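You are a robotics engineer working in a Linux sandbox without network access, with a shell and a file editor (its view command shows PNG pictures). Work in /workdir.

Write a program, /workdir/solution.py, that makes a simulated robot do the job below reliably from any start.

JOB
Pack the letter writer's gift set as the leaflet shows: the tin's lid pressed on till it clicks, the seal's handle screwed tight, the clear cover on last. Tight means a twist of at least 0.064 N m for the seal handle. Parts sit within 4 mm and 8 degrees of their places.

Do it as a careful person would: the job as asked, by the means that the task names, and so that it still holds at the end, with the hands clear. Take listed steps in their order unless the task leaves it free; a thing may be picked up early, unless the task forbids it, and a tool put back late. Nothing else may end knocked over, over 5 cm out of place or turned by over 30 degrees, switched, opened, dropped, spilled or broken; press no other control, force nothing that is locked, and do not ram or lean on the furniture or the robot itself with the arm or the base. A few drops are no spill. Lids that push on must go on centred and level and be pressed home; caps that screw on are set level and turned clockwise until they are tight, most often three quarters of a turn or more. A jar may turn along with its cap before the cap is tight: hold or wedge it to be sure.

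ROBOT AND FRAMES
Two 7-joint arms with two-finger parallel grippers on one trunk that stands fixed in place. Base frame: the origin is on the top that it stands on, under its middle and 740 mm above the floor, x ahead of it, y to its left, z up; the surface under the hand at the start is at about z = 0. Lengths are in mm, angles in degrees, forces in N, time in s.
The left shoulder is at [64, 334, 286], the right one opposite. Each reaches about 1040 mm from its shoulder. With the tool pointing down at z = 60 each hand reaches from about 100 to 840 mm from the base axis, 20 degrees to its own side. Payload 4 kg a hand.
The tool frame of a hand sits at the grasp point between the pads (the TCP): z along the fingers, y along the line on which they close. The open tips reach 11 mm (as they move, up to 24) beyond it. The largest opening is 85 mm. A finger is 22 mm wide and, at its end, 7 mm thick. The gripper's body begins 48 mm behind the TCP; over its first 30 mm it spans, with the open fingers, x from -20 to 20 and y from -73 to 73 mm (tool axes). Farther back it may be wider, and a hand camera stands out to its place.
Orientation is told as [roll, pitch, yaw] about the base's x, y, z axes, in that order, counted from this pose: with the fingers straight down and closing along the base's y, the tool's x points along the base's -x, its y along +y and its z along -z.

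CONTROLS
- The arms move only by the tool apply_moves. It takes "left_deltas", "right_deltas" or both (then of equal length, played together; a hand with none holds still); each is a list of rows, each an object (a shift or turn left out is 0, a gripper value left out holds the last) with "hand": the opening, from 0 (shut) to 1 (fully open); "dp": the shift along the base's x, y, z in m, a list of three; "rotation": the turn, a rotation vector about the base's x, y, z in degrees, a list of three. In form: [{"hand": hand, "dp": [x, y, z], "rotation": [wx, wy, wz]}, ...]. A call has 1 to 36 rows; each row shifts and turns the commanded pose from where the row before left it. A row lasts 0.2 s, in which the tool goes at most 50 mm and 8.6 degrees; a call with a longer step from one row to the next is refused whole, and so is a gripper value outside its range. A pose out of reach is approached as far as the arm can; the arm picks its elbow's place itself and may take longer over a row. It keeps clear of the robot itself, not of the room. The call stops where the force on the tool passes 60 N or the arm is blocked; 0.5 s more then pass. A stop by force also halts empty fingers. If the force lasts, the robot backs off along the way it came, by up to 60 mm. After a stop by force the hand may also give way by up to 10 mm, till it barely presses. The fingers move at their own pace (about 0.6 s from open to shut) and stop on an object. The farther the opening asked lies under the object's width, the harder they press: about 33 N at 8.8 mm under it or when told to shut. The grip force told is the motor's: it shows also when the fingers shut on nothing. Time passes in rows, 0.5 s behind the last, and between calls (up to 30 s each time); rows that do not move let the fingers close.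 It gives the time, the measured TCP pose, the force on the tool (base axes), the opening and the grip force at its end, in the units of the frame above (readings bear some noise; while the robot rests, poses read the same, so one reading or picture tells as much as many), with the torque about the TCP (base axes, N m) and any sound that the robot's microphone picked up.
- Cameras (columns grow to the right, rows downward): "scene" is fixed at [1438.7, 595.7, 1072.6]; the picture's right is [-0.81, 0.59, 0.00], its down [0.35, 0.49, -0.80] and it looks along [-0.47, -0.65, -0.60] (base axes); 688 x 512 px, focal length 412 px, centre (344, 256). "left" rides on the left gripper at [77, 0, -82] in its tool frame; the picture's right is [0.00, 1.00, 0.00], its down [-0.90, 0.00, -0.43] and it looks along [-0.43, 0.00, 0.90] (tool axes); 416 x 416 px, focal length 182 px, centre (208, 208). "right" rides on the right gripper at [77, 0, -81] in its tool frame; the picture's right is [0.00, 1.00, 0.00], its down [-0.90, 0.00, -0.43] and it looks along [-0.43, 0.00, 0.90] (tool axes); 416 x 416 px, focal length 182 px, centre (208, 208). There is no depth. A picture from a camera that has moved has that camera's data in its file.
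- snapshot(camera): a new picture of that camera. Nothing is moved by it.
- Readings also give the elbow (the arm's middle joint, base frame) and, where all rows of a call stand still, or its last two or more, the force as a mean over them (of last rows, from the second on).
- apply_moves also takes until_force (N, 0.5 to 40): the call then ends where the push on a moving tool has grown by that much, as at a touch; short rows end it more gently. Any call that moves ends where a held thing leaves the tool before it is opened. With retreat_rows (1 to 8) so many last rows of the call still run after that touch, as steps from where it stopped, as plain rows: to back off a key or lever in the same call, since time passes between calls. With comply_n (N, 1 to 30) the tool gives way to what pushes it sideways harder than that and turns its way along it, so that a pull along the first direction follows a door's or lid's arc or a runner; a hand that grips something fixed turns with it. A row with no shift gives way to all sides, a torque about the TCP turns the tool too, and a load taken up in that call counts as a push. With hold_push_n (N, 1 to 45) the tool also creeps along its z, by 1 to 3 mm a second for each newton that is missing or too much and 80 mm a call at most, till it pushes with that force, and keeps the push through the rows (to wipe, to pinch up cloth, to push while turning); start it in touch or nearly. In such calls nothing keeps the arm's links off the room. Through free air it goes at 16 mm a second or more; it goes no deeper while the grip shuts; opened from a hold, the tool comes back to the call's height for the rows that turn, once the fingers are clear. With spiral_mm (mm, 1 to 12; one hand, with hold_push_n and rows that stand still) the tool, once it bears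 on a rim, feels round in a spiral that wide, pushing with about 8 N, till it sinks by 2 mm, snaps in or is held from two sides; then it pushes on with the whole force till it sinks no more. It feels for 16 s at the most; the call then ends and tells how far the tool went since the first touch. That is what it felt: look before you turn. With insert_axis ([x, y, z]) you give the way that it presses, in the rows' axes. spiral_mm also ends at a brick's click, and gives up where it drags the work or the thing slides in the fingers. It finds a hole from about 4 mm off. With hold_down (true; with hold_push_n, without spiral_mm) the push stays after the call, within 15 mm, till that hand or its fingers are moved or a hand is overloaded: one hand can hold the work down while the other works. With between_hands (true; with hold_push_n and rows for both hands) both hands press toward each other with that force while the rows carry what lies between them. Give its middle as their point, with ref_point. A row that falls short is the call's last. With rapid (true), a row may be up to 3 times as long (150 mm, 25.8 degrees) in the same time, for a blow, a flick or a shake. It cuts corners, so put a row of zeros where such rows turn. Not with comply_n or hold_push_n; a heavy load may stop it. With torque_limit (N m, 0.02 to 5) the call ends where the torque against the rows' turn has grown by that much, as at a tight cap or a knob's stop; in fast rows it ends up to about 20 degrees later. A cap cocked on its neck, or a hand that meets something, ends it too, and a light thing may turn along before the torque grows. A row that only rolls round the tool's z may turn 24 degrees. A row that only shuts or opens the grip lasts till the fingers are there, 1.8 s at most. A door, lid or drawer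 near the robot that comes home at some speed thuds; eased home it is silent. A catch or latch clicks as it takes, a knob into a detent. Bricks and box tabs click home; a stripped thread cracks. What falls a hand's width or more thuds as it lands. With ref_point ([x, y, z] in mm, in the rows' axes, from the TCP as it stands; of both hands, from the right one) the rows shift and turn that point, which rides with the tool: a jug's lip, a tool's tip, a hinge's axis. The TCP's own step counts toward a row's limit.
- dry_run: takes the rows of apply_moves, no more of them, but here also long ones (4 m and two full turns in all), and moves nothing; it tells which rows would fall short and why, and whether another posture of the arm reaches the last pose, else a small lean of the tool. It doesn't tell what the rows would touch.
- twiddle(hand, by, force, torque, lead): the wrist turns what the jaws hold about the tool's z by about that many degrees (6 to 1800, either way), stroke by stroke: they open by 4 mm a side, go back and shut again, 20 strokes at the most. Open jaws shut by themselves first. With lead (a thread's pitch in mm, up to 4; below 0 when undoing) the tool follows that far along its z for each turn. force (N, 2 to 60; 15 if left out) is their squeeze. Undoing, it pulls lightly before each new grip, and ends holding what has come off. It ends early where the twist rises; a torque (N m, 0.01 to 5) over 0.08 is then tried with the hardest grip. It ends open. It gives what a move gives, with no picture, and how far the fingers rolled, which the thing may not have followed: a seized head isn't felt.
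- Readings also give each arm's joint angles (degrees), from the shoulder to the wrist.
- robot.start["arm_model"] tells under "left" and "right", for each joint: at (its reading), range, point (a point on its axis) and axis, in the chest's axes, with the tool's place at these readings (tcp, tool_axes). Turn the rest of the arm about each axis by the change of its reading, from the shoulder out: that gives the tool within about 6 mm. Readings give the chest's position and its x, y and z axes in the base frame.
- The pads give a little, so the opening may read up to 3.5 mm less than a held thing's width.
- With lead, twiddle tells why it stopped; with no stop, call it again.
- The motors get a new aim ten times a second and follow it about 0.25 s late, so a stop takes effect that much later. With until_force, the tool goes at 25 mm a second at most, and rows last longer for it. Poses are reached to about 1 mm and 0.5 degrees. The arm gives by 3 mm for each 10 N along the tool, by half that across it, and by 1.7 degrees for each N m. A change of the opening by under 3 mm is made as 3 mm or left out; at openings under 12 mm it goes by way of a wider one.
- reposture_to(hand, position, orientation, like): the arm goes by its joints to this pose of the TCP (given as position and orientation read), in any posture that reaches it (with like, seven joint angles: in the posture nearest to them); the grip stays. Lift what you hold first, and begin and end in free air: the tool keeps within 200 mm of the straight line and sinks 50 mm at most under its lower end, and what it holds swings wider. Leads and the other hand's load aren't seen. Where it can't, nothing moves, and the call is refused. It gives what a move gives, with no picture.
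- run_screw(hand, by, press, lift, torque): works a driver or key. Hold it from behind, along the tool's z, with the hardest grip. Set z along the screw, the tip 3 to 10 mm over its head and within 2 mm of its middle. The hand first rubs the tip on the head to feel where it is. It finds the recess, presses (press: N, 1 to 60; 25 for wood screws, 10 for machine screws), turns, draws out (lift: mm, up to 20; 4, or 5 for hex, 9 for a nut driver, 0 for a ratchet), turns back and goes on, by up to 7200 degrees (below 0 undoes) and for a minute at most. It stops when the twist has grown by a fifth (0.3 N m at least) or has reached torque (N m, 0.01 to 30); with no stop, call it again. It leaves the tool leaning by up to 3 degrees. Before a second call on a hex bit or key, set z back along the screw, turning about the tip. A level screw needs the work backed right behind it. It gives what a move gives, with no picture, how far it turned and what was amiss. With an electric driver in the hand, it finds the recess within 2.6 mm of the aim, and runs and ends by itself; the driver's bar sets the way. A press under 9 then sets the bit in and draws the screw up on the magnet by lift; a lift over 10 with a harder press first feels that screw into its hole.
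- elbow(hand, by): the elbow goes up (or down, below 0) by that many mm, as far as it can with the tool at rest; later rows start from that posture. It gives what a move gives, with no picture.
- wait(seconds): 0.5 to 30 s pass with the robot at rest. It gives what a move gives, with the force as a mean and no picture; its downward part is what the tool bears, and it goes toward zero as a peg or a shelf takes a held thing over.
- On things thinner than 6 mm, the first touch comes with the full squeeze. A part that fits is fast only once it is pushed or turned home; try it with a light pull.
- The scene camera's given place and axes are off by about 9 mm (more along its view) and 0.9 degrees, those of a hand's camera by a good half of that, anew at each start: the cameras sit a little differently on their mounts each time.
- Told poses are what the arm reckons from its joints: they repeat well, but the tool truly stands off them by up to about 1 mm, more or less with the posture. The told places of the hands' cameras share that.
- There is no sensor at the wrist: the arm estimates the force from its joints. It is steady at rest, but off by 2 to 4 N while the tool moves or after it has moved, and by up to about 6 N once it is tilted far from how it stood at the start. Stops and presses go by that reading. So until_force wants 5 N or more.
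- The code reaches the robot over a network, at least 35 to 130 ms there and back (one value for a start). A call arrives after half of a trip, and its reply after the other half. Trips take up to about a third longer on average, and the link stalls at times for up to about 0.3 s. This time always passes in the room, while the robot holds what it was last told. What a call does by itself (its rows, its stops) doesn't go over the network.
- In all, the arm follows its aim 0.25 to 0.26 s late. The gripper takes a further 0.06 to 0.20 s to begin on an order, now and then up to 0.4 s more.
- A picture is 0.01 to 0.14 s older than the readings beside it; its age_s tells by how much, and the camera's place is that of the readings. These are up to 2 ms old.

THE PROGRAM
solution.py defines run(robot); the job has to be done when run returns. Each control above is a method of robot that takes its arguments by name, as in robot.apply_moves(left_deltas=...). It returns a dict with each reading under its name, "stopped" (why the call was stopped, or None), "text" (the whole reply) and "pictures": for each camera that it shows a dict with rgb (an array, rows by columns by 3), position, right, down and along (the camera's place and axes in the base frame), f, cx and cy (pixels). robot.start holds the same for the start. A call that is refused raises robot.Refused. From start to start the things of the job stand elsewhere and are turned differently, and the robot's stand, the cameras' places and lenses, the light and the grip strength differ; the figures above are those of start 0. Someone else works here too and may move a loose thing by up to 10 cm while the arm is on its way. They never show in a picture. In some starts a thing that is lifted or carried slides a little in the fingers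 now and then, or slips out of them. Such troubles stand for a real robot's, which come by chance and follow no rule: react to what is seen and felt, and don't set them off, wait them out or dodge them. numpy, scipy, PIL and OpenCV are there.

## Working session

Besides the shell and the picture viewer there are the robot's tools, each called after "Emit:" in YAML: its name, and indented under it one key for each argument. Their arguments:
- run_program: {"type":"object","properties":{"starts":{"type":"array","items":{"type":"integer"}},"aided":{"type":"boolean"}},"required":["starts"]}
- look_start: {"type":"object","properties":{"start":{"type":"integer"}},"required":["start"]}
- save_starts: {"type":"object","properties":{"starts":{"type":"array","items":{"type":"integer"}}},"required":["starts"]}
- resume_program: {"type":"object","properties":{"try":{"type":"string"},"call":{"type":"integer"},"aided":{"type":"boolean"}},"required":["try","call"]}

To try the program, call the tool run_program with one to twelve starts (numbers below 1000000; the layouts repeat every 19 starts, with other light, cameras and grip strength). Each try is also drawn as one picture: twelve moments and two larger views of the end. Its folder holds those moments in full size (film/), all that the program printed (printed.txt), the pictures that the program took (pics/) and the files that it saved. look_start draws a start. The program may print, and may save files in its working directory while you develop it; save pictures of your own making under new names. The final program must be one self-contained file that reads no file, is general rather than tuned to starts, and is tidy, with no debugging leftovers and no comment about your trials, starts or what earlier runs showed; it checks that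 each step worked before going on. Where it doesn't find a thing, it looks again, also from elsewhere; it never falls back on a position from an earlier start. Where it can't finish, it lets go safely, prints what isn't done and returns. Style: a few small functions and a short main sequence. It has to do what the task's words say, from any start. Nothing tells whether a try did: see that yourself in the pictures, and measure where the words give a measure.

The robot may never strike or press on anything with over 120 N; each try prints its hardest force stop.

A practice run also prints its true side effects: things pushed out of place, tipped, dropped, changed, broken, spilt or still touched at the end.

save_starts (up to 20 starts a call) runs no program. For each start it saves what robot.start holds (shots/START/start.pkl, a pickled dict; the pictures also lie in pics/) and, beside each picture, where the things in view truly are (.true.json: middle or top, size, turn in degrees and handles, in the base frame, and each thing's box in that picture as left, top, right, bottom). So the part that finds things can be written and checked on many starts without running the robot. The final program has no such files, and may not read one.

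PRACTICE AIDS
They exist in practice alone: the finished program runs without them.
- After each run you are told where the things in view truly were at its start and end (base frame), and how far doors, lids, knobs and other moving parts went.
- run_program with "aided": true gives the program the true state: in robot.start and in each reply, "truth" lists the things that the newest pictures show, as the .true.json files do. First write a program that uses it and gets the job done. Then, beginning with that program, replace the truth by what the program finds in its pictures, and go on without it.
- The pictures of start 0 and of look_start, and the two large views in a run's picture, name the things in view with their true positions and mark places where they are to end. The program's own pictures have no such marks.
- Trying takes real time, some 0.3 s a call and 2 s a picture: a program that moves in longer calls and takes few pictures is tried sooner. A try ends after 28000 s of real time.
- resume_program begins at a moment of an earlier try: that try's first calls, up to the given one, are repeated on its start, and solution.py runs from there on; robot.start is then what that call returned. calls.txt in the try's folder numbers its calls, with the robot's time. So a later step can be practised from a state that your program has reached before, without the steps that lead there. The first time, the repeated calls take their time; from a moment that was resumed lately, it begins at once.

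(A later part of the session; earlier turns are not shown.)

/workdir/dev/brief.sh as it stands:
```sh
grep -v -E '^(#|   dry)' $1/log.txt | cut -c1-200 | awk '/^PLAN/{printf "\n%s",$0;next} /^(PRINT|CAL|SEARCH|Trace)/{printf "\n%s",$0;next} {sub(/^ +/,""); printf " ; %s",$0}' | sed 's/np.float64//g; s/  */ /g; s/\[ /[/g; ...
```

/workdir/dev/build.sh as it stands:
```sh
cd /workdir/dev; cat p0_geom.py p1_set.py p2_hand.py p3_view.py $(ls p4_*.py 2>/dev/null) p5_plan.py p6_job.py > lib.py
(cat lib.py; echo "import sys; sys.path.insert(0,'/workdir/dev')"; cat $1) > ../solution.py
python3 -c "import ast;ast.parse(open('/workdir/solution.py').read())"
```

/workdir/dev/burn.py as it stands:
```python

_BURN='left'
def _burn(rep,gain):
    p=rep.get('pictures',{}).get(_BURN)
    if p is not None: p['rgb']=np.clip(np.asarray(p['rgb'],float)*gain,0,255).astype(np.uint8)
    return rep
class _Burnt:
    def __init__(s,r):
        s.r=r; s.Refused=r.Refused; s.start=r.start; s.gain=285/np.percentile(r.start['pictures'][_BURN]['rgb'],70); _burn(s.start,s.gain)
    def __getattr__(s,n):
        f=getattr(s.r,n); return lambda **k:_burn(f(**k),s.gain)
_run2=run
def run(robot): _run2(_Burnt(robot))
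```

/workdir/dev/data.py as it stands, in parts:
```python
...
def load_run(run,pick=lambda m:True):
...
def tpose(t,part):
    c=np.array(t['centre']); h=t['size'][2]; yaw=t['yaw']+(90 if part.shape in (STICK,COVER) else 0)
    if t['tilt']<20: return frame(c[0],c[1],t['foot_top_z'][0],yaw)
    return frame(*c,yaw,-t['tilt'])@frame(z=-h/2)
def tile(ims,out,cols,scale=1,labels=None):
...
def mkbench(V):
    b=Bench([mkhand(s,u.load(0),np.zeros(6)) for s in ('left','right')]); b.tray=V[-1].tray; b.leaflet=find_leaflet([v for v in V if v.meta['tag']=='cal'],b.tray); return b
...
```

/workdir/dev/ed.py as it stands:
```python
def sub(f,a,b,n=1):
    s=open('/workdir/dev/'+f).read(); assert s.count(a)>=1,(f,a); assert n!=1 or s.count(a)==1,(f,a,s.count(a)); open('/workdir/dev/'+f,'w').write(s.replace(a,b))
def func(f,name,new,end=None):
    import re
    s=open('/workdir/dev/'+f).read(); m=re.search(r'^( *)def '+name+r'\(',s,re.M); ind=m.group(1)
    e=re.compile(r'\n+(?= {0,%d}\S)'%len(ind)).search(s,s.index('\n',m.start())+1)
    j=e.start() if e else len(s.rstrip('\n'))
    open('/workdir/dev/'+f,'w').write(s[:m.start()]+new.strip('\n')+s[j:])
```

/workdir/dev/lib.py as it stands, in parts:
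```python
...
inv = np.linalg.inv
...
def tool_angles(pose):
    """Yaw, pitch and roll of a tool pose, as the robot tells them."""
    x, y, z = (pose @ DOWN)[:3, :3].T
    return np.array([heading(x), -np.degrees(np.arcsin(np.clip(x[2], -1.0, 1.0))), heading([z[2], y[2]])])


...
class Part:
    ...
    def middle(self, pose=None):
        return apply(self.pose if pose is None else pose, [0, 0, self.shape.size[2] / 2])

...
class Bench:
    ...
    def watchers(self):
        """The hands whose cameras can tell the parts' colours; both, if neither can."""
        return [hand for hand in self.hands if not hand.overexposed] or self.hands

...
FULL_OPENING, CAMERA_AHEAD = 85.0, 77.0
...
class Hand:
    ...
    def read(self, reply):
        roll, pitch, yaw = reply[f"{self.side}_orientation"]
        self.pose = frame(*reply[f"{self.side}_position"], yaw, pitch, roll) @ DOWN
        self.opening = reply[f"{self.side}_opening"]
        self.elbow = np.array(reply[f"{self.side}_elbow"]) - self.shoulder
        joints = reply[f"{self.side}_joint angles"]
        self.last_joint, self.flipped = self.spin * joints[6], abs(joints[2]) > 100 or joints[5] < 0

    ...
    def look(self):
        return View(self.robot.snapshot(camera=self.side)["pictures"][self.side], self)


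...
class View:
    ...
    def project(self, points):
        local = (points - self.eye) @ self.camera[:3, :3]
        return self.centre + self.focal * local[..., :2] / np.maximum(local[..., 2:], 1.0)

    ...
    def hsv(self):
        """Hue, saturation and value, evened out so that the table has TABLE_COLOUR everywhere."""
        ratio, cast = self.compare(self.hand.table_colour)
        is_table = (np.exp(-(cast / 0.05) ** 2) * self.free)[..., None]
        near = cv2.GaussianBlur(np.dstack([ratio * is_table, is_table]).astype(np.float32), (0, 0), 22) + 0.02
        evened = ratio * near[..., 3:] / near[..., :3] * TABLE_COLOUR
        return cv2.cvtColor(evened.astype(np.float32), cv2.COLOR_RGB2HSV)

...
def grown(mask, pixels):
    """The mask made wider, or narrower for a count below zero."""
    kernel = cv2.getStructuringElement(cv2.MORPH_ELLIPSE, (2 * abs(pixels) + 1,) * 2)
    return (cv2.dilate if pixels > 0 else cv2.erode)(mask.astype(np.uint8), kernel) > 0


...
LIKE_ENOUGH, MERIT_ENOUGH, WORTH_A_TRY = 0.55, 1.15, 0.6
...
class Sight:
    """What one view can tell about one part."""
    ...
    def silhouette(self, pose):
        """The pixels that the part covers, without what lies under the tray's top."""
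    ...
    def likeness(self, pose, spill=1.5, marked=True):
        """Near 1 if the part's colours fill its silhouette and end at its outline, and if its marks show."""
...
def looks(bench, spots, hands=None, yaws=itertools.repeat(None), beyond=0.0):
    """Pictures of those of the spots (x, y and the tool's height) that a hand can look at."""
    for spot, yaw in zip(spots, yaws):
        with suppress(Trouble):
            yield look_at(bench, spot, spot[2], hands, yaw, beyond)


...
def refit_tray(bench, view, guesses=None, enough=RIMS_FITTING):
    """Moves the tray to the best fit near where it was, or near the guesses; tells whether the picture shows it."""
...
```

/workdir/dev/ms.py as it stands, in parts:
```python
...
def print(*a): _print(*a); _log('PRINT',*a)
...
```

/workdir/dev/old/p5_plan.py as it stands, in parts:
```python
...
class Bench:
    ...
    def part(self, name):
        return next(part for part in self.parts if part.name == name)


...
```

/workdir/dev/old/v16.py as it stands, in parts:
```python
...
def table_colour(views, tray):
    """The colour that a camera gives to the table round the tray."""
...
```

```bash
cd /workdir/dev; cat > t65.py <<'E'
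from data import *
import sys
ims=[];lab=[]
for run in sys.argv[2:]:
    V=load_run(run,lambda m:m['tag'] in('cal','placed')); b=mkbench(V)
    L=[l for l in open(glob.glob(f'/workdir/runs/{run}*')[0]+'/log.txt') if 'SITS' in l]
    for v,l in zip([v for v in V if v.meta['tag']=='placed'],L):
        p=next(p for p in b.parts if p.name in l)
        if sys.argv[1] not in p.name: continue
        P=tpose(v.meta['truth'][p.name],p); s=Sight(b,v,p)
        x,y=map(int,v.project(p.middle(P))); r=32
        pad=lambda a:np.pad(a,[(r,r),(r,r)]+[(0,0)]*(a.ndim-2))[y:y+2*r,x:x+2*r]
        m=s.silhouette(P); e=np.dstack([s.evidence*255]*3); e[m&~grown(m,-1)]=[255,0,0]
        ims+=[pad(v.rgb),pad(e)]; lab+=[f'{run[4:]} {v.hand.side[0]}',f'{s.likeness(P,0,False):.2f}']
        i=grown(m,-2); print(run,v.hand.table_colour.round(),v.hand.tray_colour.round(),np.median(v.rgb[i],0).round(),np.median(v.hsv[i],0).round(2))
tile(ims,'a.png',8,2.5,lab)
E
python3 t65.py die 041_start5 036_start1047 036_start1037 014_start5 015_start16 023_start7
```

```text
041_start5 [179. 170. 151.] [237. 233. 212.] [254. 253. 206.] [40.04  0.33  1.23]
041_start5 [179. 170. 151.] [237. 233. 212.] [254. 254. 195.] [42.17  0.36  1.26]
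041_start5 [179. 170. 151.] [237. 233. 212.] [254. 249. 166.] [44.1   0.45  1.31]
036_start1047 [142. 131. 114.] [200. 191. 172.] [136. 108.  47.] [38.44  0.69  0.86]
036_start1037 [202. 184. 161.] [255. 254. 241.] [167. 131.  61.] [37.77  0.68  0.8 ]
014_start5 [180. 171. 151.] [238. 234. 213.] [254. 254. 197.] [42.51  0.34  1.3 ]
015_start16 [178. 167. 146.] [235. 230. 210.] [144. 114.  51.] [37.6   0.69  0.74]
023_start7 [170. 154. 130.] [236. 224. 196.] [163. 128.  56.] [38.73  0.68  0.89]
```

View /workdir/pics/a.png

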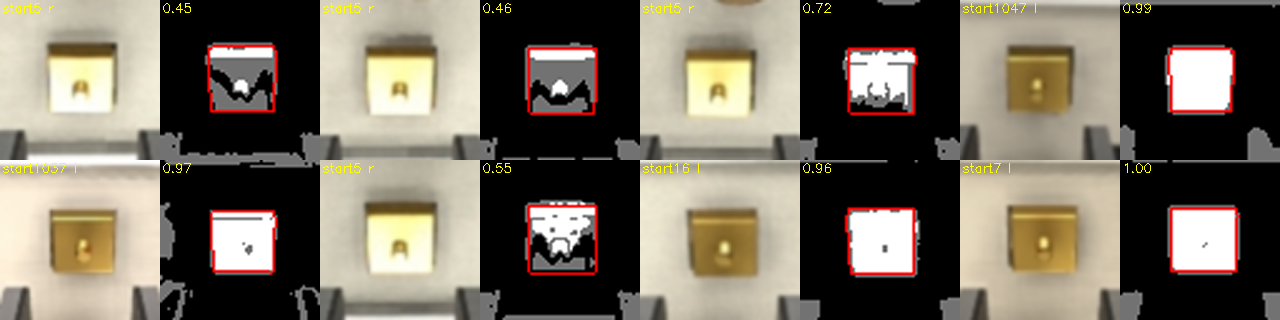

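```bash
cd /workdir/dev; python3 - <<'E'
from ed import *
func('p6_job.py','sits_in_place','''
def sits_in_place(bench, hand, part):
    """Whether the part shows in its place from where the hand is or, as glare may hide it, from the other side."""
    seat, over = inv(bench.tray) @ part.pose, part.middle() + [0, 0, 100]
    other_side = looks(bench, [over], yaws=[tool_angles(hand.aim)[0] + 180], beyond=CAMERA_AHEAD)
    for view in itertools.chain([hand.look()] if hand in bench.watchers() else [], other_side):
        refit_tray(bench, view)
        part.pose = bench.tray @ seat
        if Sight(bench, view, part).likeness(part.pose, spill=0.0, marked=False) > LIKE_ENOUGH:
            return True
    return False
''')
E
cat main.py burn.py > ms.py; sh build.sh ms.py; awk 'length>120{print FILENAME": "FNR}' lib.py; grep -n _BURN= ms.py
```

```text
52:_BURN='left'
```

Emit:
run_program:
  starts: [5]
  aided: true

```text
start 5: the program ran to its end; ended at 659 s after 445 calls; force stops 0; side effects: none; picture: runs/042_start5/film.png
truly, at the start (base frame, mm): small blue ink bottle middle [353.0, 498.0, 23.0], turned -3.0 degrees; small green ink bottle middle [265.0, 367.0, 23.0], turned 16.0 degrees; small black ink bottle middle [401.0, 169.0, 23.0], turned -30.0 degrees; small orange ink bottle middle [543.0, 417.0, 23.0], turned 137.0 degrees; red wax stick middle [296.0, 255.0, 8.0], turned 95.0 degrees; gold wax stick middle [495.0, 292.0, 8.0], turned 70.0 degrees; purple wax stick middle [541.0, 144.0, 8.0], turned 172.0 degrees; white wax stick middle [597.0, 37.0, 8.0], turned 51.0 degrees; teal tape roll middle [604.0, -283.0, 8.0], turned -14.0 degrees; pink tape roll middle [542.0, -84.0, 8.0], turned -18.0 degrees; yellow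 tape roll middle [630.0, -397.0, 8.0], turned -55.0 degrees; nib tin middle [529.0, 218.0, 11.0], turned 90.0 degrees; seal die middle [454.0, 231.0, 12.0], turned 111.0 degrees; clear cover middle [446.0, -293.0, 46.0], turned 108.0 degrees; tin lid middle [446.0, 361.0, 5.0], turned 170.0 degrees; seal handle middle [623.0, -118.0, 12.0], turned 126.0 degrees
truly, at the end (base frame, mm): small blue ink bottle middle [372.0, -86.0, 35.0], turned -2.0 degrees; small green ink bottle middle [373.0, -44.0, 35.0], turned -1.0 degrees; small black ink bottle middle [373.0, -2.0, 35.0], turned -1.0 degrees; small orange ink bottle middle [375.0, 39.0, 35.0], turned 89.0 degrees; red wax stick middle [447.0, -98.0, 20.0], turned 89.0 degrees; gold wax stick middle [448.0, -69.0, 20.0], turned 88.0 degrees; purple wax stick middle [449.0, -40.0, 20.0], turned 89.0 degrees; white wax stick middle [449.0, -11.0, 20.0], turned 88.0 degrees; teal tape roll middle [457.0, 85.0, 28.0], turned -9.0 degrees; pink tape roll middle [457.0, 85.0, 43.0], turned -8.0 degrees; yellow tape roll middle [457.0, 84.0, 58.0], turned -56.0 degrees; nib tin middle [376.0, 88.0, 23.0], turned 130.0 degrees; seal die middle [450.0, 28.0, 24.0], turned 85.0 degrees; clear cover middle [418.0, 0.0, 54.0], turned 88.0 degrees; tin lid middle [376.0, 88.0, 33.0], turned 123.0 degrees; seal handle middle [450.0, 28.0, 49.0], turned 129.0 degrees
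tin lid: no hand can look there
The gift set is packed.
```

```bash
cd /workdir/dev; cp lib.py ../solution.py; cp lib.py old/v26.py; r=$(ls -d ../runs/*_start5 | tail -1); sh brief.sh $r | grep -o 'like [-0-9.]* shown [0-9.]* ; \(tray[^;]*; like [-0-9.]* shown [0-9.]* ; \)\?SITS [a-z ]* [TF][a-z]*' | sed 's/tray True[^;]*;//'
```

```text
like 1.0 shown 1.0 ; SITS red wax stick True
like 0.95 shown 1.0 ; SITS gold wax stick True
like 0.99 shown 1.0 ; SITS purple wax stick True
like 0.96 shown 1.0 ; SITS white wax stick True
like 0.96 shown 0.92 ; SITS blue ink bottle True
like 0.94 shown 0.97 ; SITS green ink bottle True
like 0.68 shown 0.66 ; SITS black ink bottle True
like 0.91 shown 1.0 ; SITS orange ink bottle True
like 0.65 shown 1.0 ; SITS nib tin True
like 0.39 shown 1.0 ;  like 0.98 shown 1.0 ; SITS seal die True
like 0.79 shown 0.92 ; SITS tin lid True
like 0.93 shown 0.86 ; SITS seal handle True
like 0.9 shown 0.56 ; SITS teal tape roll True
like 1.0 shown 0.52 ; SITS pink tape roll True
like 0.98 shown 0.6 ; SITS yellow tape roll True
like 0.95 shown 0.9 ; SITS clear cover True
```

```bash
cd /workdir/dev; sh build.sh /dev/null; cp lib.py ../solution.py; cmp ../solution.py old/v26.py && echo same; tail -3 ../solution.py; grep -c "open(\|sys\.\|pickle\|truth" ../solution.py
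```

```text
same
        print(trouble)
    undone = [part.name for part in bench.parts if not part.packed]
    print("Not packed: " + ", ".join(undone) if undone else "The gift set is packed.")
0
```

Emit:
run_program:
  starts: [134,135,136,137,138,139,140,141,142,143]

```text
start 134: the program ran to its end; ended at 545 s after 399 calls; force stops 0; side effects: none; picture: runs/043_start134/film.png
truly, at the start (base frame, mm): small blue ink bottle middle [429.0, 232.0, 23.0], turned -68.0 degrees; small green ink bottle middle [482.0, 367.0, 23.0], turned 77.0 degrees; small black ink bottle middle [381.0, 295.0, 23.0], turned 67.0 degrees; small orange ink bottle middle [378.0, 241.0, 23.0], turned -89.0 degrees; red wax stick middle [319.0, 439.0, 8.0], turned 150.0 degrees; gold wax stick middle [553.0, 359.0, 8.0], turned 18.0 degrees; purple wax stick middle [529.0, 165.0, 8.0], turned -59.0 degrees; white wax stick middle [362.0, 161.0, 8.0], turned -102.0 degrees; teal tape roll middle [591.0, -299.0, 8.0], turned -90.0 degrees; pink tape roll middle [567.0, 16.0, 8.0], turned 104.0 degrees; yellow tape roll middle [477.0, -187.0, 8.0], turned -43.0 degrees; nib tin middle [613.0, 399.0, 11.0], turned 104.0 degrees; seal die middle [603.0, 80.0, 12.0], turned -136.0 degrees; clear cover middle [382.0, -328.0, 46.0], turned 180.0 degrees; tin lid middle [422.0, 385.0, 5.0], turned 80.0 degrees; seal handle middle [583.0, -71.0, 12.0], turned -135.0 degrees
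truly, at the end (base frame, mm): small blue ink bottle middle [376.0, -87.0, 35.0], turned -90.0 degrees; small green ink bottle middle [376.0, -44.0, 35.0], turned 0.0 degrees; small black ink bottle middle [376.0, -2.0, 35.0], turned -90.0 degrees; small orange ink bottle middle [376.0, 40.0, 35.0], turned -90.0 degrees; red wax stick middle [449.0, -96.0, 20.0], turned 90.0 degrees; gold wax stick middle [451.0, -67.0, 20.0], turned 90.0 degrees; purple wax stick middle [450.0, -38.0, 20.0], turned -90.0 degrees; white wax stick middle [450.0, -9.0, 20.0], turned -90.0 degrees; teal tape roll middle [456.0, 86.0, 28.0], turned -91.0 degrees; pink tape roll middle [455.0, 86.0, 43.0], turned 104.0 degrees; yellow tape roll middle [456.0, 86.0, 58.0], turned -41.0 degrees; seal die middle [450.0, 29.0, 24.0], turned 177.0 degrees; clear cover middle [420.0, 2.0, 54.0], turned -90.0 degrees; tin lid middle [376.0, 87.0, 33.0], turned 22.0 degrees; seal handle middle [450.0, 29.0, 49.0], turned 83.0 degrees
blue ink bottle: it slipped out of the fingers
The gift set is packed.

start 135: the program ran to its end; ended at 546 s after 381 calls; force stops 0; side effects: none; picture: runs/043_start135/film.png
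truly, at the start (base frame, mm): small blue ink bottle middle [131.0, -45.0, 23.0], turned 152.0 degrees; small green ink bottle middle [197.0, -12.0, 23.0], turned 160.0 degrees; small black ink bottle middle [270.0, 183.0, 23.0], turned 142.0 degrees; small orange ink bottle middle [252.0, -50.0, 23.0], turned -150.0 degrees; red wax stick middle [479.0, 15.0, 8.0], turned -1.0 degrees; gold wax stick middle [215.0, 77.0, 8.0], turned 68.0 degrees; purple wax stick middle [125.0, 136.0, 8.0], turned 35.0 degrees; white wax stick middle [454.0, 128.0, 8.0], turned -92.0 degrees; teal tape roll middle [682.0, -75.0, 8.0], turned 35.0 degrees; pink tape roll middle [535.0, -37.0, 8.0], turned -20.0 degrees; yellow tape roll middle [598.0, -97.0, 8.0], turned -146.0 degrees; nib tin middle [375.0, 81.0, 11.0], turned 24.0 degrees; seal die middle [316.0, -28.0, 12.0], turned 179.0 degrees; clear cover middle [674.0, -311.0, 46.0], turned 48.0 degrees; tin lid middle [300.0, 132.0, 5.0], turned 26.0 degrees; seal handle middle [607.0, -4.0, 12.0], turned -98.0 degrees
truly, at the end (base frame, mm): small blue ink bottle middle [468.0, -220.0, 35.0], turned 44.0 degrees; small green ink bottle middle [439.0, -191.0, 35.0], turned 45.0 degrees; small black ink bottle middle [410.0, -160.0, 35.0], turned 45.0 degrees; small orange ink bottle middle [380.0, -131.0, 35.0], turned 134.0 degrees; red wax stick middle [528.0, -174.0, 20.0], turned -46.0 degrees; gold wax stick middle [508.0, -154.0, 20.0], turned 135.0 degrees; purple wax stick middle [488.0, -134.0, 20.0], turned -46.0 degrees; white wax stick middle [468.0, -112.0, 20.0], turned -46.0 degrees; teal tape roll middle [404.0, -41.0, 28.0], turned 49.0 degrees; pink tape roll middle [404.0, -41.0, 43.0], turned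 -1.0 degrees; yellow tape roll middle [405.0, -41.0, 58.0], turned -133.0 degrees; nib tin middle [347.0, -97.0, 23.0], turned 17.0 degrees; seal die middle [440.0, -85.0, 24.0], turned -139.0 degrees; clear cover middle [439.0, -126.0, 54.0], turned 134.0 degrees; tin lid middle [347.0, -97.0, 33.0], turned 37.0 degrees; seal handle middle [440.0, -85.0, 49.0], turned -143.0 degrees
The gift set is packed.

start 136: the program ran to its end; ended at 790 s after 561 calls; force stops 0; side effects: none; picture: runs/043_start136/film.png
truly, at the start (base frame, mm): small blue ink bottle middle [487.0, 256.0, 23.0], turned 165.0 degrees; small green ink bottle middle [217.0, 279.0, 23.0], turned 174.0 degrees; small black ink bottle middle [396.0, 214.0, 23.0], turned 6.0 degrees; small orange ink bottle middle [253.0, 353.0, 23.0], turned 143.0 degrees; red wax stick middle [383.0, 294.0, 8.0], turned 85.0 degrees; gold wax stick middle [469.0, 149.0, 8.0], turned 162.0 degrees; purple wax stick middle [635.0, 147.0, 8.0], turned 16.0 degrees; white wax stick middle [634.0, 261.0, 8.0], turned -174.0 degrees; teal tape roll middle [590.0, -312.0, 8.0], turned -4.0 degrees; pink tape roll middle [551.0, -201.0, 8.0], turned 82.0 degrees; yellow tape roll middle [558.0, -395.0, 8.0], turned -95.0 degrees; nib tin middle [554.0, -84.0, 11.0], turned 106.0 degrees; seal die middle [433.0, 72.0, 12.0], turned -151.0 degrees; clear cover middle [366.0, -398.0, 46.0], turned 71.0 degrees; tin lid middle [601.0, -16.0, 5.0], turned -54.0 degrees; seal handle middle [519.0, 78.0, 12.0], turned -157.0 degrees
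truly, at the end (base frame, mm): small blue ink bottle middle [375.0, -191.0, 35.0], turned -178.0 degrees; small green ink bottle middle [373.0, -150.0, 35.0], turned -178.0 degrees; small black ink bottle middle [371.0, -107.0, 35.0], turned 2.0 degrees; small orange ink bottle middle [370.0, -65.0, 35.0], turned -178.0 degrees; red wax stick middle [450.0, -199.0, 20.0], turned 92.0 degrees; gold wax stick middle [449.0, -170.0, 20.0], turned 92.0 degrees; purple wax stick middle [448.0, -141.0, 20.0], turned 92.0 degrees; white wax stick middle [446.0, -112.0, 20.0], turned -88.0 degrees; teal tape roll middle [448.0, -17.0, 28.0], turned -8.0 degrees; pink tape roll middle [449.0, -17.0, 43.0], turned 76.0 degrees; yellow tape roll middle [449.0, -17.0, 58.0], turned -93.0 degrees; nib tin middle [369.0, -16.0, 23.0], turned 136.0 degrees; seal die middle [446.0, -72.0, 24.0], turned -90.0 degrees; clear cover middle [416.0, -102.0, 54.0], turned 92.0 degrees; tin lid middle [369.0, -16.0, 33.0], turned -26.0 degrees; seal handle middle [446.0, -72.0, 49.0], turned 88.0 degrees
blue ink bottle: it does not go in
green ink bottle: it slipped out of the fingers
The gift set is packed.

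start 137: the simulator could not run this start; take another

start 138: the program ran to its end; ended at 595 s after 428 calls; force stops 0; side effects: none; picture: runs/043_start138/film.png
truly, at the start (base frame, mm): small blue ink bottle middle [353.0, 498.0, 23.0], turned -3.0 degrees; small green ink bottle middle [265.0, 367.0, 23.0], turned 16.0 degrees; small black ink bottle middle [401.0, 169.0, 23.0], turned -30.0 degrees; small orange ink bottle middle [543.0, 417.0, 23.0], turned 137.0 degrees; red wax stick middle [296.0, 255.0, 8.0], turned 95.0 degrees; gold wax stick middle [495.0, 292.0, 8.0], turned 70.0 degrees; purple wax stick middle [541.0, 144.0, 8.0], turned 172.0 degrees; white wax stick middle [597.0, 37.0, 8.0], turned 51.0 degrees; teal tape roll middle [604.0, -283.0, 8.0], turned -14.0 degrees; pink tape roll middle [542.0, -84.0, 8.0], turned -18.0 degrees; yellow tape roll middle [630.0, -397.0, 8.0], turned -55.0 degrees; nib tin middle [529.0, 218.0, 11.0], turned 90.0 degrees; seal die middle [454.0, 231.0, 12.0], turned 111.0 degrees; clear cover middle [446.0, -293.0, 46.0], turned 108.0 degrees; tin lid middle [446.0, 361.0, 5.0], turned 170.0 degrees; seal handle middle [623.0, -118.0, 12.0], turned 126.0 degrees
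truly, at the end (base frame, mm): small blue ink bottle middle [374.0, -87.0, 35.0], turned 0.0 degrees; small green ink bottle middle [375.0, -47.0, 35.0], turned -90.0 degrees; small black ink bottle middle [375.0, -4.0, 35.0], turned -90.0 degrees; small orange ink bottle middle [374.0, 39.0, 35.0], turned 90.0 degrees; red wax stick middle [451.0, -97.0, 20.0], turned 90.0 degrees; gold wax stick middle [451.0, -68.0, 20.0], turned 90.0 degrees; purple wax stick middle [450.0, -40.0, 20.0], turned -90.0 degrees; white wax stick middle [451.0, -10.0, 20.0], turned 90.0 degrees; teal tape roll middle [455.0, 86.0, 28.0], turned -26.0 degrees; pink tape roll middle [455.0, 85.0, 43.0], turned -15.0 degrees; yellow tape roll middle [455.0, 86.0, 58.0], turned -53.0 degrees; nib tin middle [375.0, 85.0, 23.0], turned 58.0 degrees; seal die middle [449.0, 29.0, 24.0], turned 88.0 degrees; clear cover middle [421.0, 0.0, 54.0], turned 90.0 degrees; tin lid middle [375.0, 85.0, 33.0], turned 111.0 degrees; seal handle middle [449.0, 29.0, 49.0], turned 145.0 degrees
The gift set is packed.

start 139: the program ran to its end; ended at 573 s after 395 calls; force stops 0; side effects: none; picture: runs/043_start139/film.png
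truly, at the start (base frame, mm): small blue ink bottle middle [319.0, -19.0, 23.0], turned -106.0 degrees; small green ink bottle middle [85.0, 163.0, 23.0], turned -81.0 degrees; small black ink bottle middle [175.0, 44.0, 23.0], turned -96.0 degrees; small orange ink bottle middle [187.0, 135.0, 23.0], turned -51.0 degrees; red wax stick middle [423.0, 190.0, 8.0], turned -132.0 degrees; gold wax stick middle [323.0, 255.0, 8.0], turned 166.0 degrees; purple wax stick middle [386.0, 120.0, 8.0], turned 61.0 degrees; white wax stick middle [571.0, 46.0, 8.0], turned -160.0 degrees; teal tape roll middle [802.0, -242.0, 8.0], turned -154.0 degrees; pink tape roll middle [532.0, -45.0, 8.0], turned -165.0 degrees; yellow tape roll middle [744.0, -125.0, 8.0], turned 31.0 degrees; nib tin middle [466.0, 72.0, 11.0], turned 71.0 degrees; seal die middle [670.0, -172.0, 12.0], turned 106.0 degrees; clear cover middle [640.0, -329.0, 46.0], turned 135.0 degrees; tin lid middle [365.0, 57.0, 5.0], turned 169.0 degrees; seal handle middle [576.0, -90.0, 12.0], turned -112.0 degrees
truly, at the end (base frame, mm): small blue ink bottle middle [469.0, -220.0, 35.0], turned -135.0 degrees; small green ink bottle middle [438.0, -191.0, 35.0], turned -135.0 degrees; small black ink bottle middle [410.0, -162.0, 35.0], turned -45.0 degrees; small orange ink bottle middle [379.0, -132.0, 35.0], turned -135.0 degrees; red wax stick middle [529.0, -175.0, 20.0], turned 135.0 degrees; gold wax stick middle [508.0, -154.0, 20.0], turned 135.0 degrees; purple wax stick middle [488.0, -133.0, 20.0], turned 135.0 degrees; white wax stick middle [467.0, -115.0, 20.0], turned 135.0 degrees; pink tape roll middle [404.0, -42.0, 43.0], turned -150.0 degrees; yellow tape roll middle [404.0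, -42.0, 58.0], turned 41.0 degrees; nib tin middle [346.0, -99.0, 23.0], turned 60.0 degrees; seal die middle [440.0, -86.0, 24.0], turned 42.0 degrees; clear cover middle [437.0, -127.0, 54.0], turned 135.0 degrees; tin lid middle [346.0, -99.0, 33.0], turned -178.0 degrees; seal handle middle [440.0, -86.0, 49.0], turned 73.0 degrees; leaflet middle [327.0, -317.0, 133.0], turned 129.0 degrees
The gift set is packed.

start 140: the program ran to its end; ended at 589 s after 408 calls; force stops 0; side effects: none; picture: runs/043_start140/film.png
truly, at the start (base frame, mm): small blue ink bottle middle [273.0, 87.0, 23.0], turned -47.0 degrees; small green ink bottle middle [342.0, 71.0, 23.0], turned -162.0 degrees; small black ink bottle middle [278.0, -59.0, 23.0], turned -137.0 degrees; small orange ink bottle middle [301.0, 18.0, 23.0], turned -18.0 degrees; red wax stick middle [132.0, 0.0, 8.0], turned -9.0 degrees; gold wax stick middle [243.0, 136.0, 8.0], turned -70.0 degrees; purple wax stick middle [313.0, 271.0, 8.0], turned -74.0 degrees; white wax stick middle [112.0, 215.0, 8.0], turned 69.0 degrees; teal tape roll middle [767.0, -217.0, 8.0], turned -99.0 degrees; pink tape roll middle [542.0, 54.0, 8.0], turned -102.0 degrees; yellow tape roll middle [516.0, -26.0, 8.0], turned -11.0 degrees; nib tin middle [164.0, 99.0, 11.0], turned 160.0 degrees; seal die middle [470.0, 18.0, 12.0], turned 135.0 degrees; clear cover middle [648.0, -306.0, 46.0], turned 127.0 degrees; tin lid middle [442.0, 99.0, 5.0], turned 83.0 degrees; seal handle middle [677.0, -82.0, 12.0], turned 121.0 degrees
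truly, at the end (base frame, mm): small blue ink bottle middle [464.0, -221.0, 35.0], turned -47.0 degrees; small green ink bottle middle [435.0, -189.0, 35.0], turned 133.0 degrees; small black ink bottle middle [407.0, -159.0, 35.0], turned -137.0 degrees; small orange ink bottle middle [378.0, -127.0, 35.0], turned -47.0 degrees; red wax stick middle [526.0, -177.0, 20.0], turned -47.0 degrees; gold wax stick middle [505.0, -155.0, 20.0], turned -48.0 degrees; purple wax stick middle [485.0, -135.0, 20.0], turned -47.0 degrees; white wax stick middle [467.0, -113.0, 20.0], turned 132.0 degrees; teal tape roll middle [406.0, -39.0, 28.0], turned -118.0 degrees; pink tape roll middle [405.0, -39.0, 43.0], turned -92.0 degrees; yellow tape roll middle [406.0, -40.0, 58.0], turned -22.0 degrees; nib tin middle [345.0, -93.0, 23.0], turned 148.0 degrees; seal die middle [440.0, -84.0, 24.0], turned 130.0 degrees; clear cover middle [437.0, -125.0, 54.0], turned 133.0 degrees; tin lid middle [345.0, -93.0, 33.0], turned 67.0 degrees; seal handle middle [440.0, -84.0, 49.0], turned 114.0 degrees
The gift set is packed.

start 141: the program ran to its end; ended at 615 s after 442 calls; force stops 0; side effects: none; picture: runs/043_start141/film.png
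truly, at the start (base frame, mm): small blue ink bottle middle [407.0, 290.0, 23.0], turned 69.0 degrees; small green ink bottle middle [394.0, 180.0, 23.0], turned -119.0 degrees; small black ink bottle middle [302.0, 214.0, 23.0], turned -157.0 degrees; small orange ink bottle middle [367.0, 364.0, 23.0], turned 173.0 degrees; red wax stick middle [439.0, 389.0, 8.0], turned 21.0 degrees; gold wax stick middle [273.0, 312.0, 8.0], turned -161.0 degrees; purple wax stick middle [313.0, 459.0, 8.0], turned -15.0 degrees; white wax stick middle [384.0, 229.0, 8.0], turned -89.0 degrees; teal tape roll middle [540.0, -281.0, 8.0], turned -95.0 degrees; pink tape roll middle [438.0, -215.0, 8.0], turned -92.0 degrees; yellow tape roll middle [612.0, -381.0, 8.0], turned -77.0 degrees; nib tin middle [636.0, 34.0, 11.0], turned -156.0 degrees; seal die middle [497.0, 177.0, 12.0], turned 117.0 degrees; clear cover middle [374.0, -353.0, 46.0], turned -180.0 degrees; tin lid middle [534.0, 248.0, 5.0], turned -138.0 degrees; seal handle middle [610.0, 184.0, 12.0], turned 72.0 degrees
truly, at the end (base frame, mm): small blue ink bottle middle [374.0, -91.0, 35.0], turned 89.0 degrees; small green ink bottle middle [375.0, -48.0, 35.0], turned 180.0 degrees; small black ink bottle middle [376.0, -6.0, 35.0], turned -90.0 degrees; small orange ink bottle middle [376.0, 35.0, 35.0], turned 89.0 degrees; red wax stick middle [449.0, -101.0, 20.0], turned 90.0 degrees; gold wax stick middle [450.0, -71.0, 20.0], turned 89.0 degrees; purple wax stick middle [450.0, -43.0, 20.0], turned -91.0 degrees; white wax stick middle [451.0, -15.0, 20.0], turned -90.0 degrees; pink tape roll middle [456.0, 81.0, 43.0], turned 31.0 degrees; yellow tape roll middle [457.0, 81.0, 58.0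], turned -78.0 degrees; nib tin middle [377.0, 84.0, 23.0], turned -179.0 degrees; seal die middle [451.0, 25.0, 24.0], turned 88.0 degrees; clear cover middle [420.0, -3.0, 54.0], turned -91.0 degrees; tin lid middle [377.0, 84.0, 33.0], turned -168.0 degrees; seal handle middle [451.0, 25.0, 49.0], turned 85.0 degrees
pink tape roll: it does not go in
The gift set is packed.

start 142: the program ran to its end; ended at 609 s after 422 calls; force stops 0; side effects: none; picture: runs/043_start142/film.png
truly, at the start (base frame, mm): small blue ink bottle middle [220.0, 163.0, 23.0], turned 64.0 degrees; small green ink bottle middle [306.0, 87.0, 23.0], turned -18.0 degrees; small black ink bottle middle [152.0, 80.0, 23.0], turned 16.0 degrees; small orange ink bottle middle [67.0, -84.0, 23.0], turned 149.0 degrees; red wax stick middle [367.0, 123.0, 8.0], turned 60.0 degrees; gold wax stick middle [271.0, 46.0, 8.0], turned -153.0 degrees; purple wax stick middle [187.0, 7.0, 8.0], turned 175.0 degrees; white wax stick middle [556.0, 0.0, 8.0], turned -137.0 degrees; teal tape roll middle [684.0, -133.0, 8.0], turned -139.0 degrees; pink tape roll middle [645.0, -55.0, 8.0], turned -117.0 degrees; yellow tape roll middle [796.0, -226.0, 8.0], turned 168.0 degrees; nib tin middle [478.0, 86.0, 11.0], turned -101.0 degrees; seal die middle [607.0, -134.0, 12.0], turned 172.0 degrees; clear cover middle [670.0, -347.0, 46.0], turned 139.0 degrees; tin lid middle [395.0, 205.0, 5.0], turned 9.0 degrees; seal handle middle [299.0, -43.0, 12.0], turned -13.0 degrees
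truly, at the end (base frame, mm): small blue ink bottle middle [464.0, -219.0, 35.0], turned 44.0 degrees; small green ink bottle middle [436.0, -188.0, 35.0], turned -136.0 degrees; small black ink bottle middle [407.0, -157.0, 35.0], turned -46.0 degrees; small orange ink bottle middle [379.0, -128.0, 35.0], turned 134.0 degrees; red wax stick middle [526.0, -174.0, 20.0], turned 134.0 degrees; gold wax stick middle [506.0, -153.0, 20.0], turned 133.0 degrees; purple wax stick middle [485.0, -133.0, 20.0], turned 133.0 degrees; white wax stick middle [466.0, -111.0, 20.0], turned -47.0 degrees; pink tape roll middle [404.0, -38.0, 43.0], turned -104.0 degrees; yellow tape roll middle [404.0, -38.0, 58.0], turned -179.0 degrees; nib tin middle [346.0, -94.0, 23.0], turned -91.0 degrees; seal die middle [438.0, -83.0, 24.0], turned 131.0 degrees; clear cover middle [438.0, -124.0, 54.0], turned 133.0 degrees; tin lid middle [346.0, -94.0, 33.0], turned -6.0 degrees; seal handle middle [438.0, -83.0, 49.0], turned -37.0 degrees; leaflet middle [339.0, -323.0, 133.0], turned 137.0 degrees
The gift set is packed.

start 143: the program ran to its end; ended at 650 s after 482 calls; force stops 0; side effects: none; picture: runs/043_start143/film.png
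truly, at the start (base frame, mm): small blue ink bottle middle [455.0, 204.0, 23.0], turned 59.0 degrees; small green ink bottle middle [344.0, 160.0, 23.0], turned -161.0 degrees; small black ink bottle middle [342.0, 416.0, 23.0], turned 11.0 degrees; small orange ink bottle middle [508.0, 313.0, 23.0], turned -85.0 degrees; red wax stick middle [607.0, 402.0, 8.0], turned -11.0 degrees; gold wax stick middle [586.0, 166.0, 8.0], turned 86.0 degrees; purple wax stick middle [629.0, 90.0, 8.0], turned 177.0 degrees; white wax stick middle [549.0, -44.0, 8.0], turned 0.0 degrees; teal tape roll middle [570.0, -196.0, 8.0], turned -166.0 degrees; pink tape roll middle [566.0, -335.0, 8.0], turned 61.0 degrees; yellow tape roll middle [526.0, -418.0, 8.0], turned 4.0 degrees; nib tin middle [354.0, 239.0, 11.0], turned 43.0 degrees; seal die middle [573.0, 39.0, 12.0], turned 66.0 degrees; clear cover middle [379.0, -307.0, 46.0], turned 88.0 degrees; tin lid middle [492.0, 392.0, 5.0], turned -68.0 degrees; seal handle middle [360.0, 322.0, 12.0], turned -133.0 degrees
truly, at the end (base frame, mm): small blue ink bottle middle [377.0, -87.0, 35.0], turned 90.0 degrees; small green ink bottle middle [376.0, -45.0, 35.0], turned -180.0 degrees; small black ink bottle middle [376.0, -3.0, 35.0], turned -90.0 degrees; small orange ink bottle middle [376.0, 40.0, 35.0], turned -180.0 degrees; red wax stick middle [451.0, -96.0, 20.0], turned -90.0 degrees; gold wax stick middle [451.0, -67.0, 20.0], turned 90.0 degrees; purple wax stick middle [452.0, -39.0, 20.0], turned -90.0 degrees; white wax stick middle [452.0, -9.0, 20.0], turned 90.0 degrees; teal tape roll middle [457.0, 86.0, 28.0], turned -166.0 degrees; pink tape roll middle [456.0, 86.0, 43.0], turned 57.0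 degrees; yellow tape roll middle [456.0, 86.0, 58.0], turned 11.0 degrees; nib tin middle [376.0, 87.0, 23.0], turned -1.0 degrees; seal die middle [450.0, 30.0, 24.0], turned -2.0 degrees; clear cover middle [421.0, 1.0, 54.0], turned 90.0 degrees; tin lid middle [376.0, 87.0, 33.0], turned -122.0 degrees; seal handle middle [450.0, 30.0, 49.0], turned 170.0 degrees
orange ink bottle: it slipped out of the fingers
seal handle: it slipped out of the fingers
The gift set is packed.
```

```bash
cd /workdir; ls; cmp solution.py dev/lib.py && echo same; wc -l solution.py; python3 -c "import ast;ast.parse(open('solution.py').read());print('ok')"
```

```text
dev
pics
runs
shots
solution.py
start0
same
1599 solution.py
ok
```

Emit:
run_program:
  starts: [144,145,146]

```text
start 144: the program ran to its end; ended at 531 s after 370 calls; force stops 0; side effects: none; picture: runs/044_start144/film.png
truly, at the start (base frame, mm): small blue ink bottle middle [106.0, 47.0, 23.0], turned -32.0 degrees; small green ink bottle middle [488.0, 1.0, 23.0], turned 36.0 degrees; small black ink bottle middle [518.0, 85.0, 23.0], turned -48.0 degrees; small orange ink bottle middle [251.0, 28.0, 23.0], turned 71.0 degrees; red wax stick middle [445.0, 138.0, 8.0], turned -121.0 degrees; gold wax stick middle [329.0, 166.0, 8.0], turned 72.0 degrees; purple wax stick middle [156.0, 196.0, 8.0], turned 84.0 degrees; white wax stick middle [381.0, 216.0, 8.0], turned -156.0 degrees; teal tape roll middle [837.0, -299.0, 8.0], turned 43.0 degrees; pink tape roll middle [719.0, -229.0, 8.0], turned -118.0 degrees; yellow tape roll middle [684.0, -135.0, 8.0], turned -164.0 degrees; nib tin middle [453.0, 48.0, 11.0], turned 130.0 degrees; seal die middle [540.0, 24.0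, 12.0], turned 22.0 degrees; clear cover middle [657.0, -351.0, 46.0], turned 139.0 degrees; tin lid middle [265.0, 234.0, 5.0], turned 81.0 degrees; seal handle middle [618.0, 12.0, 12.0], turned 93.0 degrees
truly, at the end (base frame, mm): small blue ink bottle middle [469.0, -221.0, 35.0], turned -45.0 degrees; small green ink bottle middle [440.0, -191.0, 35.0], turned 45.0 degrees; small black ink bottle middle [410.0, -162.0, 35.0], turned -45.0 degrees; small orange ink bottle middle [381.0, -132.0, 35.0], turned 45.0 degrees; red wax stick middle [529.0, -177.0, 20.0], turned -45.0 degrees; gold wax stick middle [509.0, -155.0, 20.0], turned 135.0 degrees; purple wax stick middle [489.0, -135.0, 20.0], turned 135.0 degrees; white wax stick middle [468.0, -113.0, 20.0], turned 134.0 degrees; teal tape roll middle [405.0, -42.0, 28.0], turned 2.0 degrees; pink tape roll middle [405.0, -42.0, 43.0], turned -104.0 degrees; yellow tape roll middle [405.0, -43.0, 58.0], turned -149.0 degrees; nib tin middle [347.0, -98.0, 23.0], turned 117.0 degrees; seal die middle [441.0, -87.0, 24.0], turned 43.0 degrees; clear cover middle [439.0, -127.0, 54.0], turned 135.0 degrees; tin lid middle [347.0, -98.0, 33.0], turned 96.0 degrees; seal handle middle [441.0, -87.0, 49.0], turned 133.0 degrees
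The gift set is packed.

start 145: the program ran to its end; ended at 592 s after 411 calls; force stops 0; side effects: none; picture: runs/044_start145/film.png
truly, at the start (base frame, mm): small blue ink bottle middle [416.0, 235.0, 23.0], turned 178.0 degrees; small green ink bottle middle [376.0, 142.0, 23.0], turned 147.0 degrees; small black ink bottle middle [596.0, 145.0, 23.0], turned -110.0 degrees; small orange ink bottle middle [521.0, 332.0, 23.0], turned -162.0 degrees; red wax stick middle [620.0, -4.0, 8.0], turned -97.0 degrees; gold wax stick middle [432.0, 330.0, 8.0], turned 24.0 degrees; purple wax stick middle [384.0, 326.0, 8.0], turned -5.0 degrees; white wax stick middle [553.0, -106.0, 8.0], turned -68.0 degrees; teal tape roll middle [547.0, -335.0, 8.0], turned 174.0 degrees; pink tape roll middle [588.0, -264.0, 8.0], turned -50.0 degrees; yellow tape roll middle [640.0, -342.0, 8.0], turned 128.0 degrees; nib tin middle [475.0, 247.0, 11.0], turned -123.0 degrees; seal die middle [579.0, -183.0, 12.0], turned 174.0 degrees; clear cover middle [367.0, -388.0, 46.0], turned -158.0 degrees; tin lid middle [549.0, 53.0, 5.0], turned 142.0 degrees; seal handle middle [463.0, 96.0, 12.0], turned 37.0 degrees
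truly, at the end (base frame, mm): small blue ink bottle middle [370.0, -185.0, 35.0], turned 177.0 degrees; small green ink bottle middle [372.0, -143.0, 35.0], turned 87.0 degrees; small black ink bottle middle [373.0, -101.0, 35.0], turned 177.0 degrees; small orange ink bottle middle [376.0, -57.0, 35.0], turned 177.0 degrees; red wax stick middle [444.0, -199.0, 20.0], turned -93.0 degrees; gold wax stick middle [446.0, -169.0, 20.0], turned 87.0 degrees; purple wax stick middle [447.0, -140.0, 20.0], turned -93.0 degrees; white wax stick middle [448.0, -111.0, 20.0], turned -93.0 degrees; teal tape roll middle [458.0, -16.0, 28.0], turned -168.0 degrees; pink tape roll middle [459.0, -16.0, 43.0], turned -49.0 degrees; yellow tape roll middle [459.0, -16.0, 58.0], turned 119.0 degrees; nib tin middle [379.0, -11.0, 23.0], turned -177.0 degrees; seal die middle [451.0, -72.0, 24.0], turned 175.0 degrees; clear cover middle [419.0, -98.0, 54.0], turned -94.0 degrees; tin lid middle [379.0, -11.0, 33.0], turned 109.0 degrees; seal handle middle [451.0, -72.0, 49.0], turned 40.0 degrees
red wax stick: it is no longer there
The gift set is packed.

start 146: the program ran to its end; ended at 637 s after 431 calls; force stops 0; side effects: none; picture: runs/044_start146/film.png
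truly, at the start (base frame, mm): small blue ink bottle middle [564.0, 245.0, 23.0], turned 51.0 degrees; small green ink bottle middle [225.0, 251.0, 23.0], turned -150.0 degrees; small black ink bottle middle [336.0, 179.0, 23.0], turned 117.0 degrees; small orange ink bottle middle [396.0, 334.0, 23.0], turned -24.0 degrees; red wax stick middle [647.0, 170.0, 8.0], turned -128.0 degrees; gold wax stick middle [503.0, 164.0, 8.0], turned 75.0 degrees; purple wax stick middle [585.0, 372.0, 8.0], turned 133.0 degrees; white wax stick middle [396.0, 419.0, 8.0], turned 119.0 degrees; teal tape roll middle [625.0, -85.0, 8.0], turned 122.0 degrees; pink tape roll middle [631.0, -187.0, 8.0], turned -101.0 degrees; yellow tape roll middle [570.0, -297.0, 8.0], turned 33.0 degrees; nib tin middle [439.0, 233.0, 11.0], turned 64.0 degrees; seal die middle [572.0, 127.0, 12.0], turned 45.0 degrees; clear cover middle [416.0, -288.0, 46.0], turned 92.0 degrees; tin lid middle [315.0, 446.0, 5.0], turned -62.0 degrees; seal handle middle [347.0, 279.0, 12.0], turned -157.0 degrees
truly, at the end (base frame, mm): small blue ink bottle middle [376.0, -88.0, 35.0], turned 0.0 degrees; small green ink bottle middle [375.0, -46.0, 35.0], turned 180.0 degrees; small black ink bottle middle [376.0, -3.0, 35.0], turned 90.0 degrees; small orange ink bottle middle [376.0, 37.0, 35.0], turned 180.0 degrees; red wax stick middle [450.0, -98.0, 20.0], turned -90.0 degrees; gold wax stick middle [450.0, -70.0, 20.0], turned 90.0 degrees; purple wax stick middle [451.0, -41.0, 20.0], turned 90.0 degrees; white wax stick middle [451.0, -12.0, 20.0], turned 90.0 degrees; teal tape roll middle [456.0, 84.0, 28.0], turned 128.0 degrees; pink tape roll middle [457.0, 84.0, 43.0], turned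 -101.0 degrees; yellow tape roll middle [456.0, 84.0, 58.0], turned 35.0 degrees; nib tin middle [376.0, 86.0, 23.0], turned 33.0 degrees; seal die middle [450.0, 28.0, 24.0], turned -3.0 degrees; clear cover middle [421.0, -1.0, 54.0], turned 90.0 degrees; tin lid middle [376.0, 86.0, 33.0], turned -149.0 degrees; seal handle middle [450.0, 28.0, 49.0], turned -133.0 degrees
orange ink bottle: it does not go in
The gift set is packed.
```

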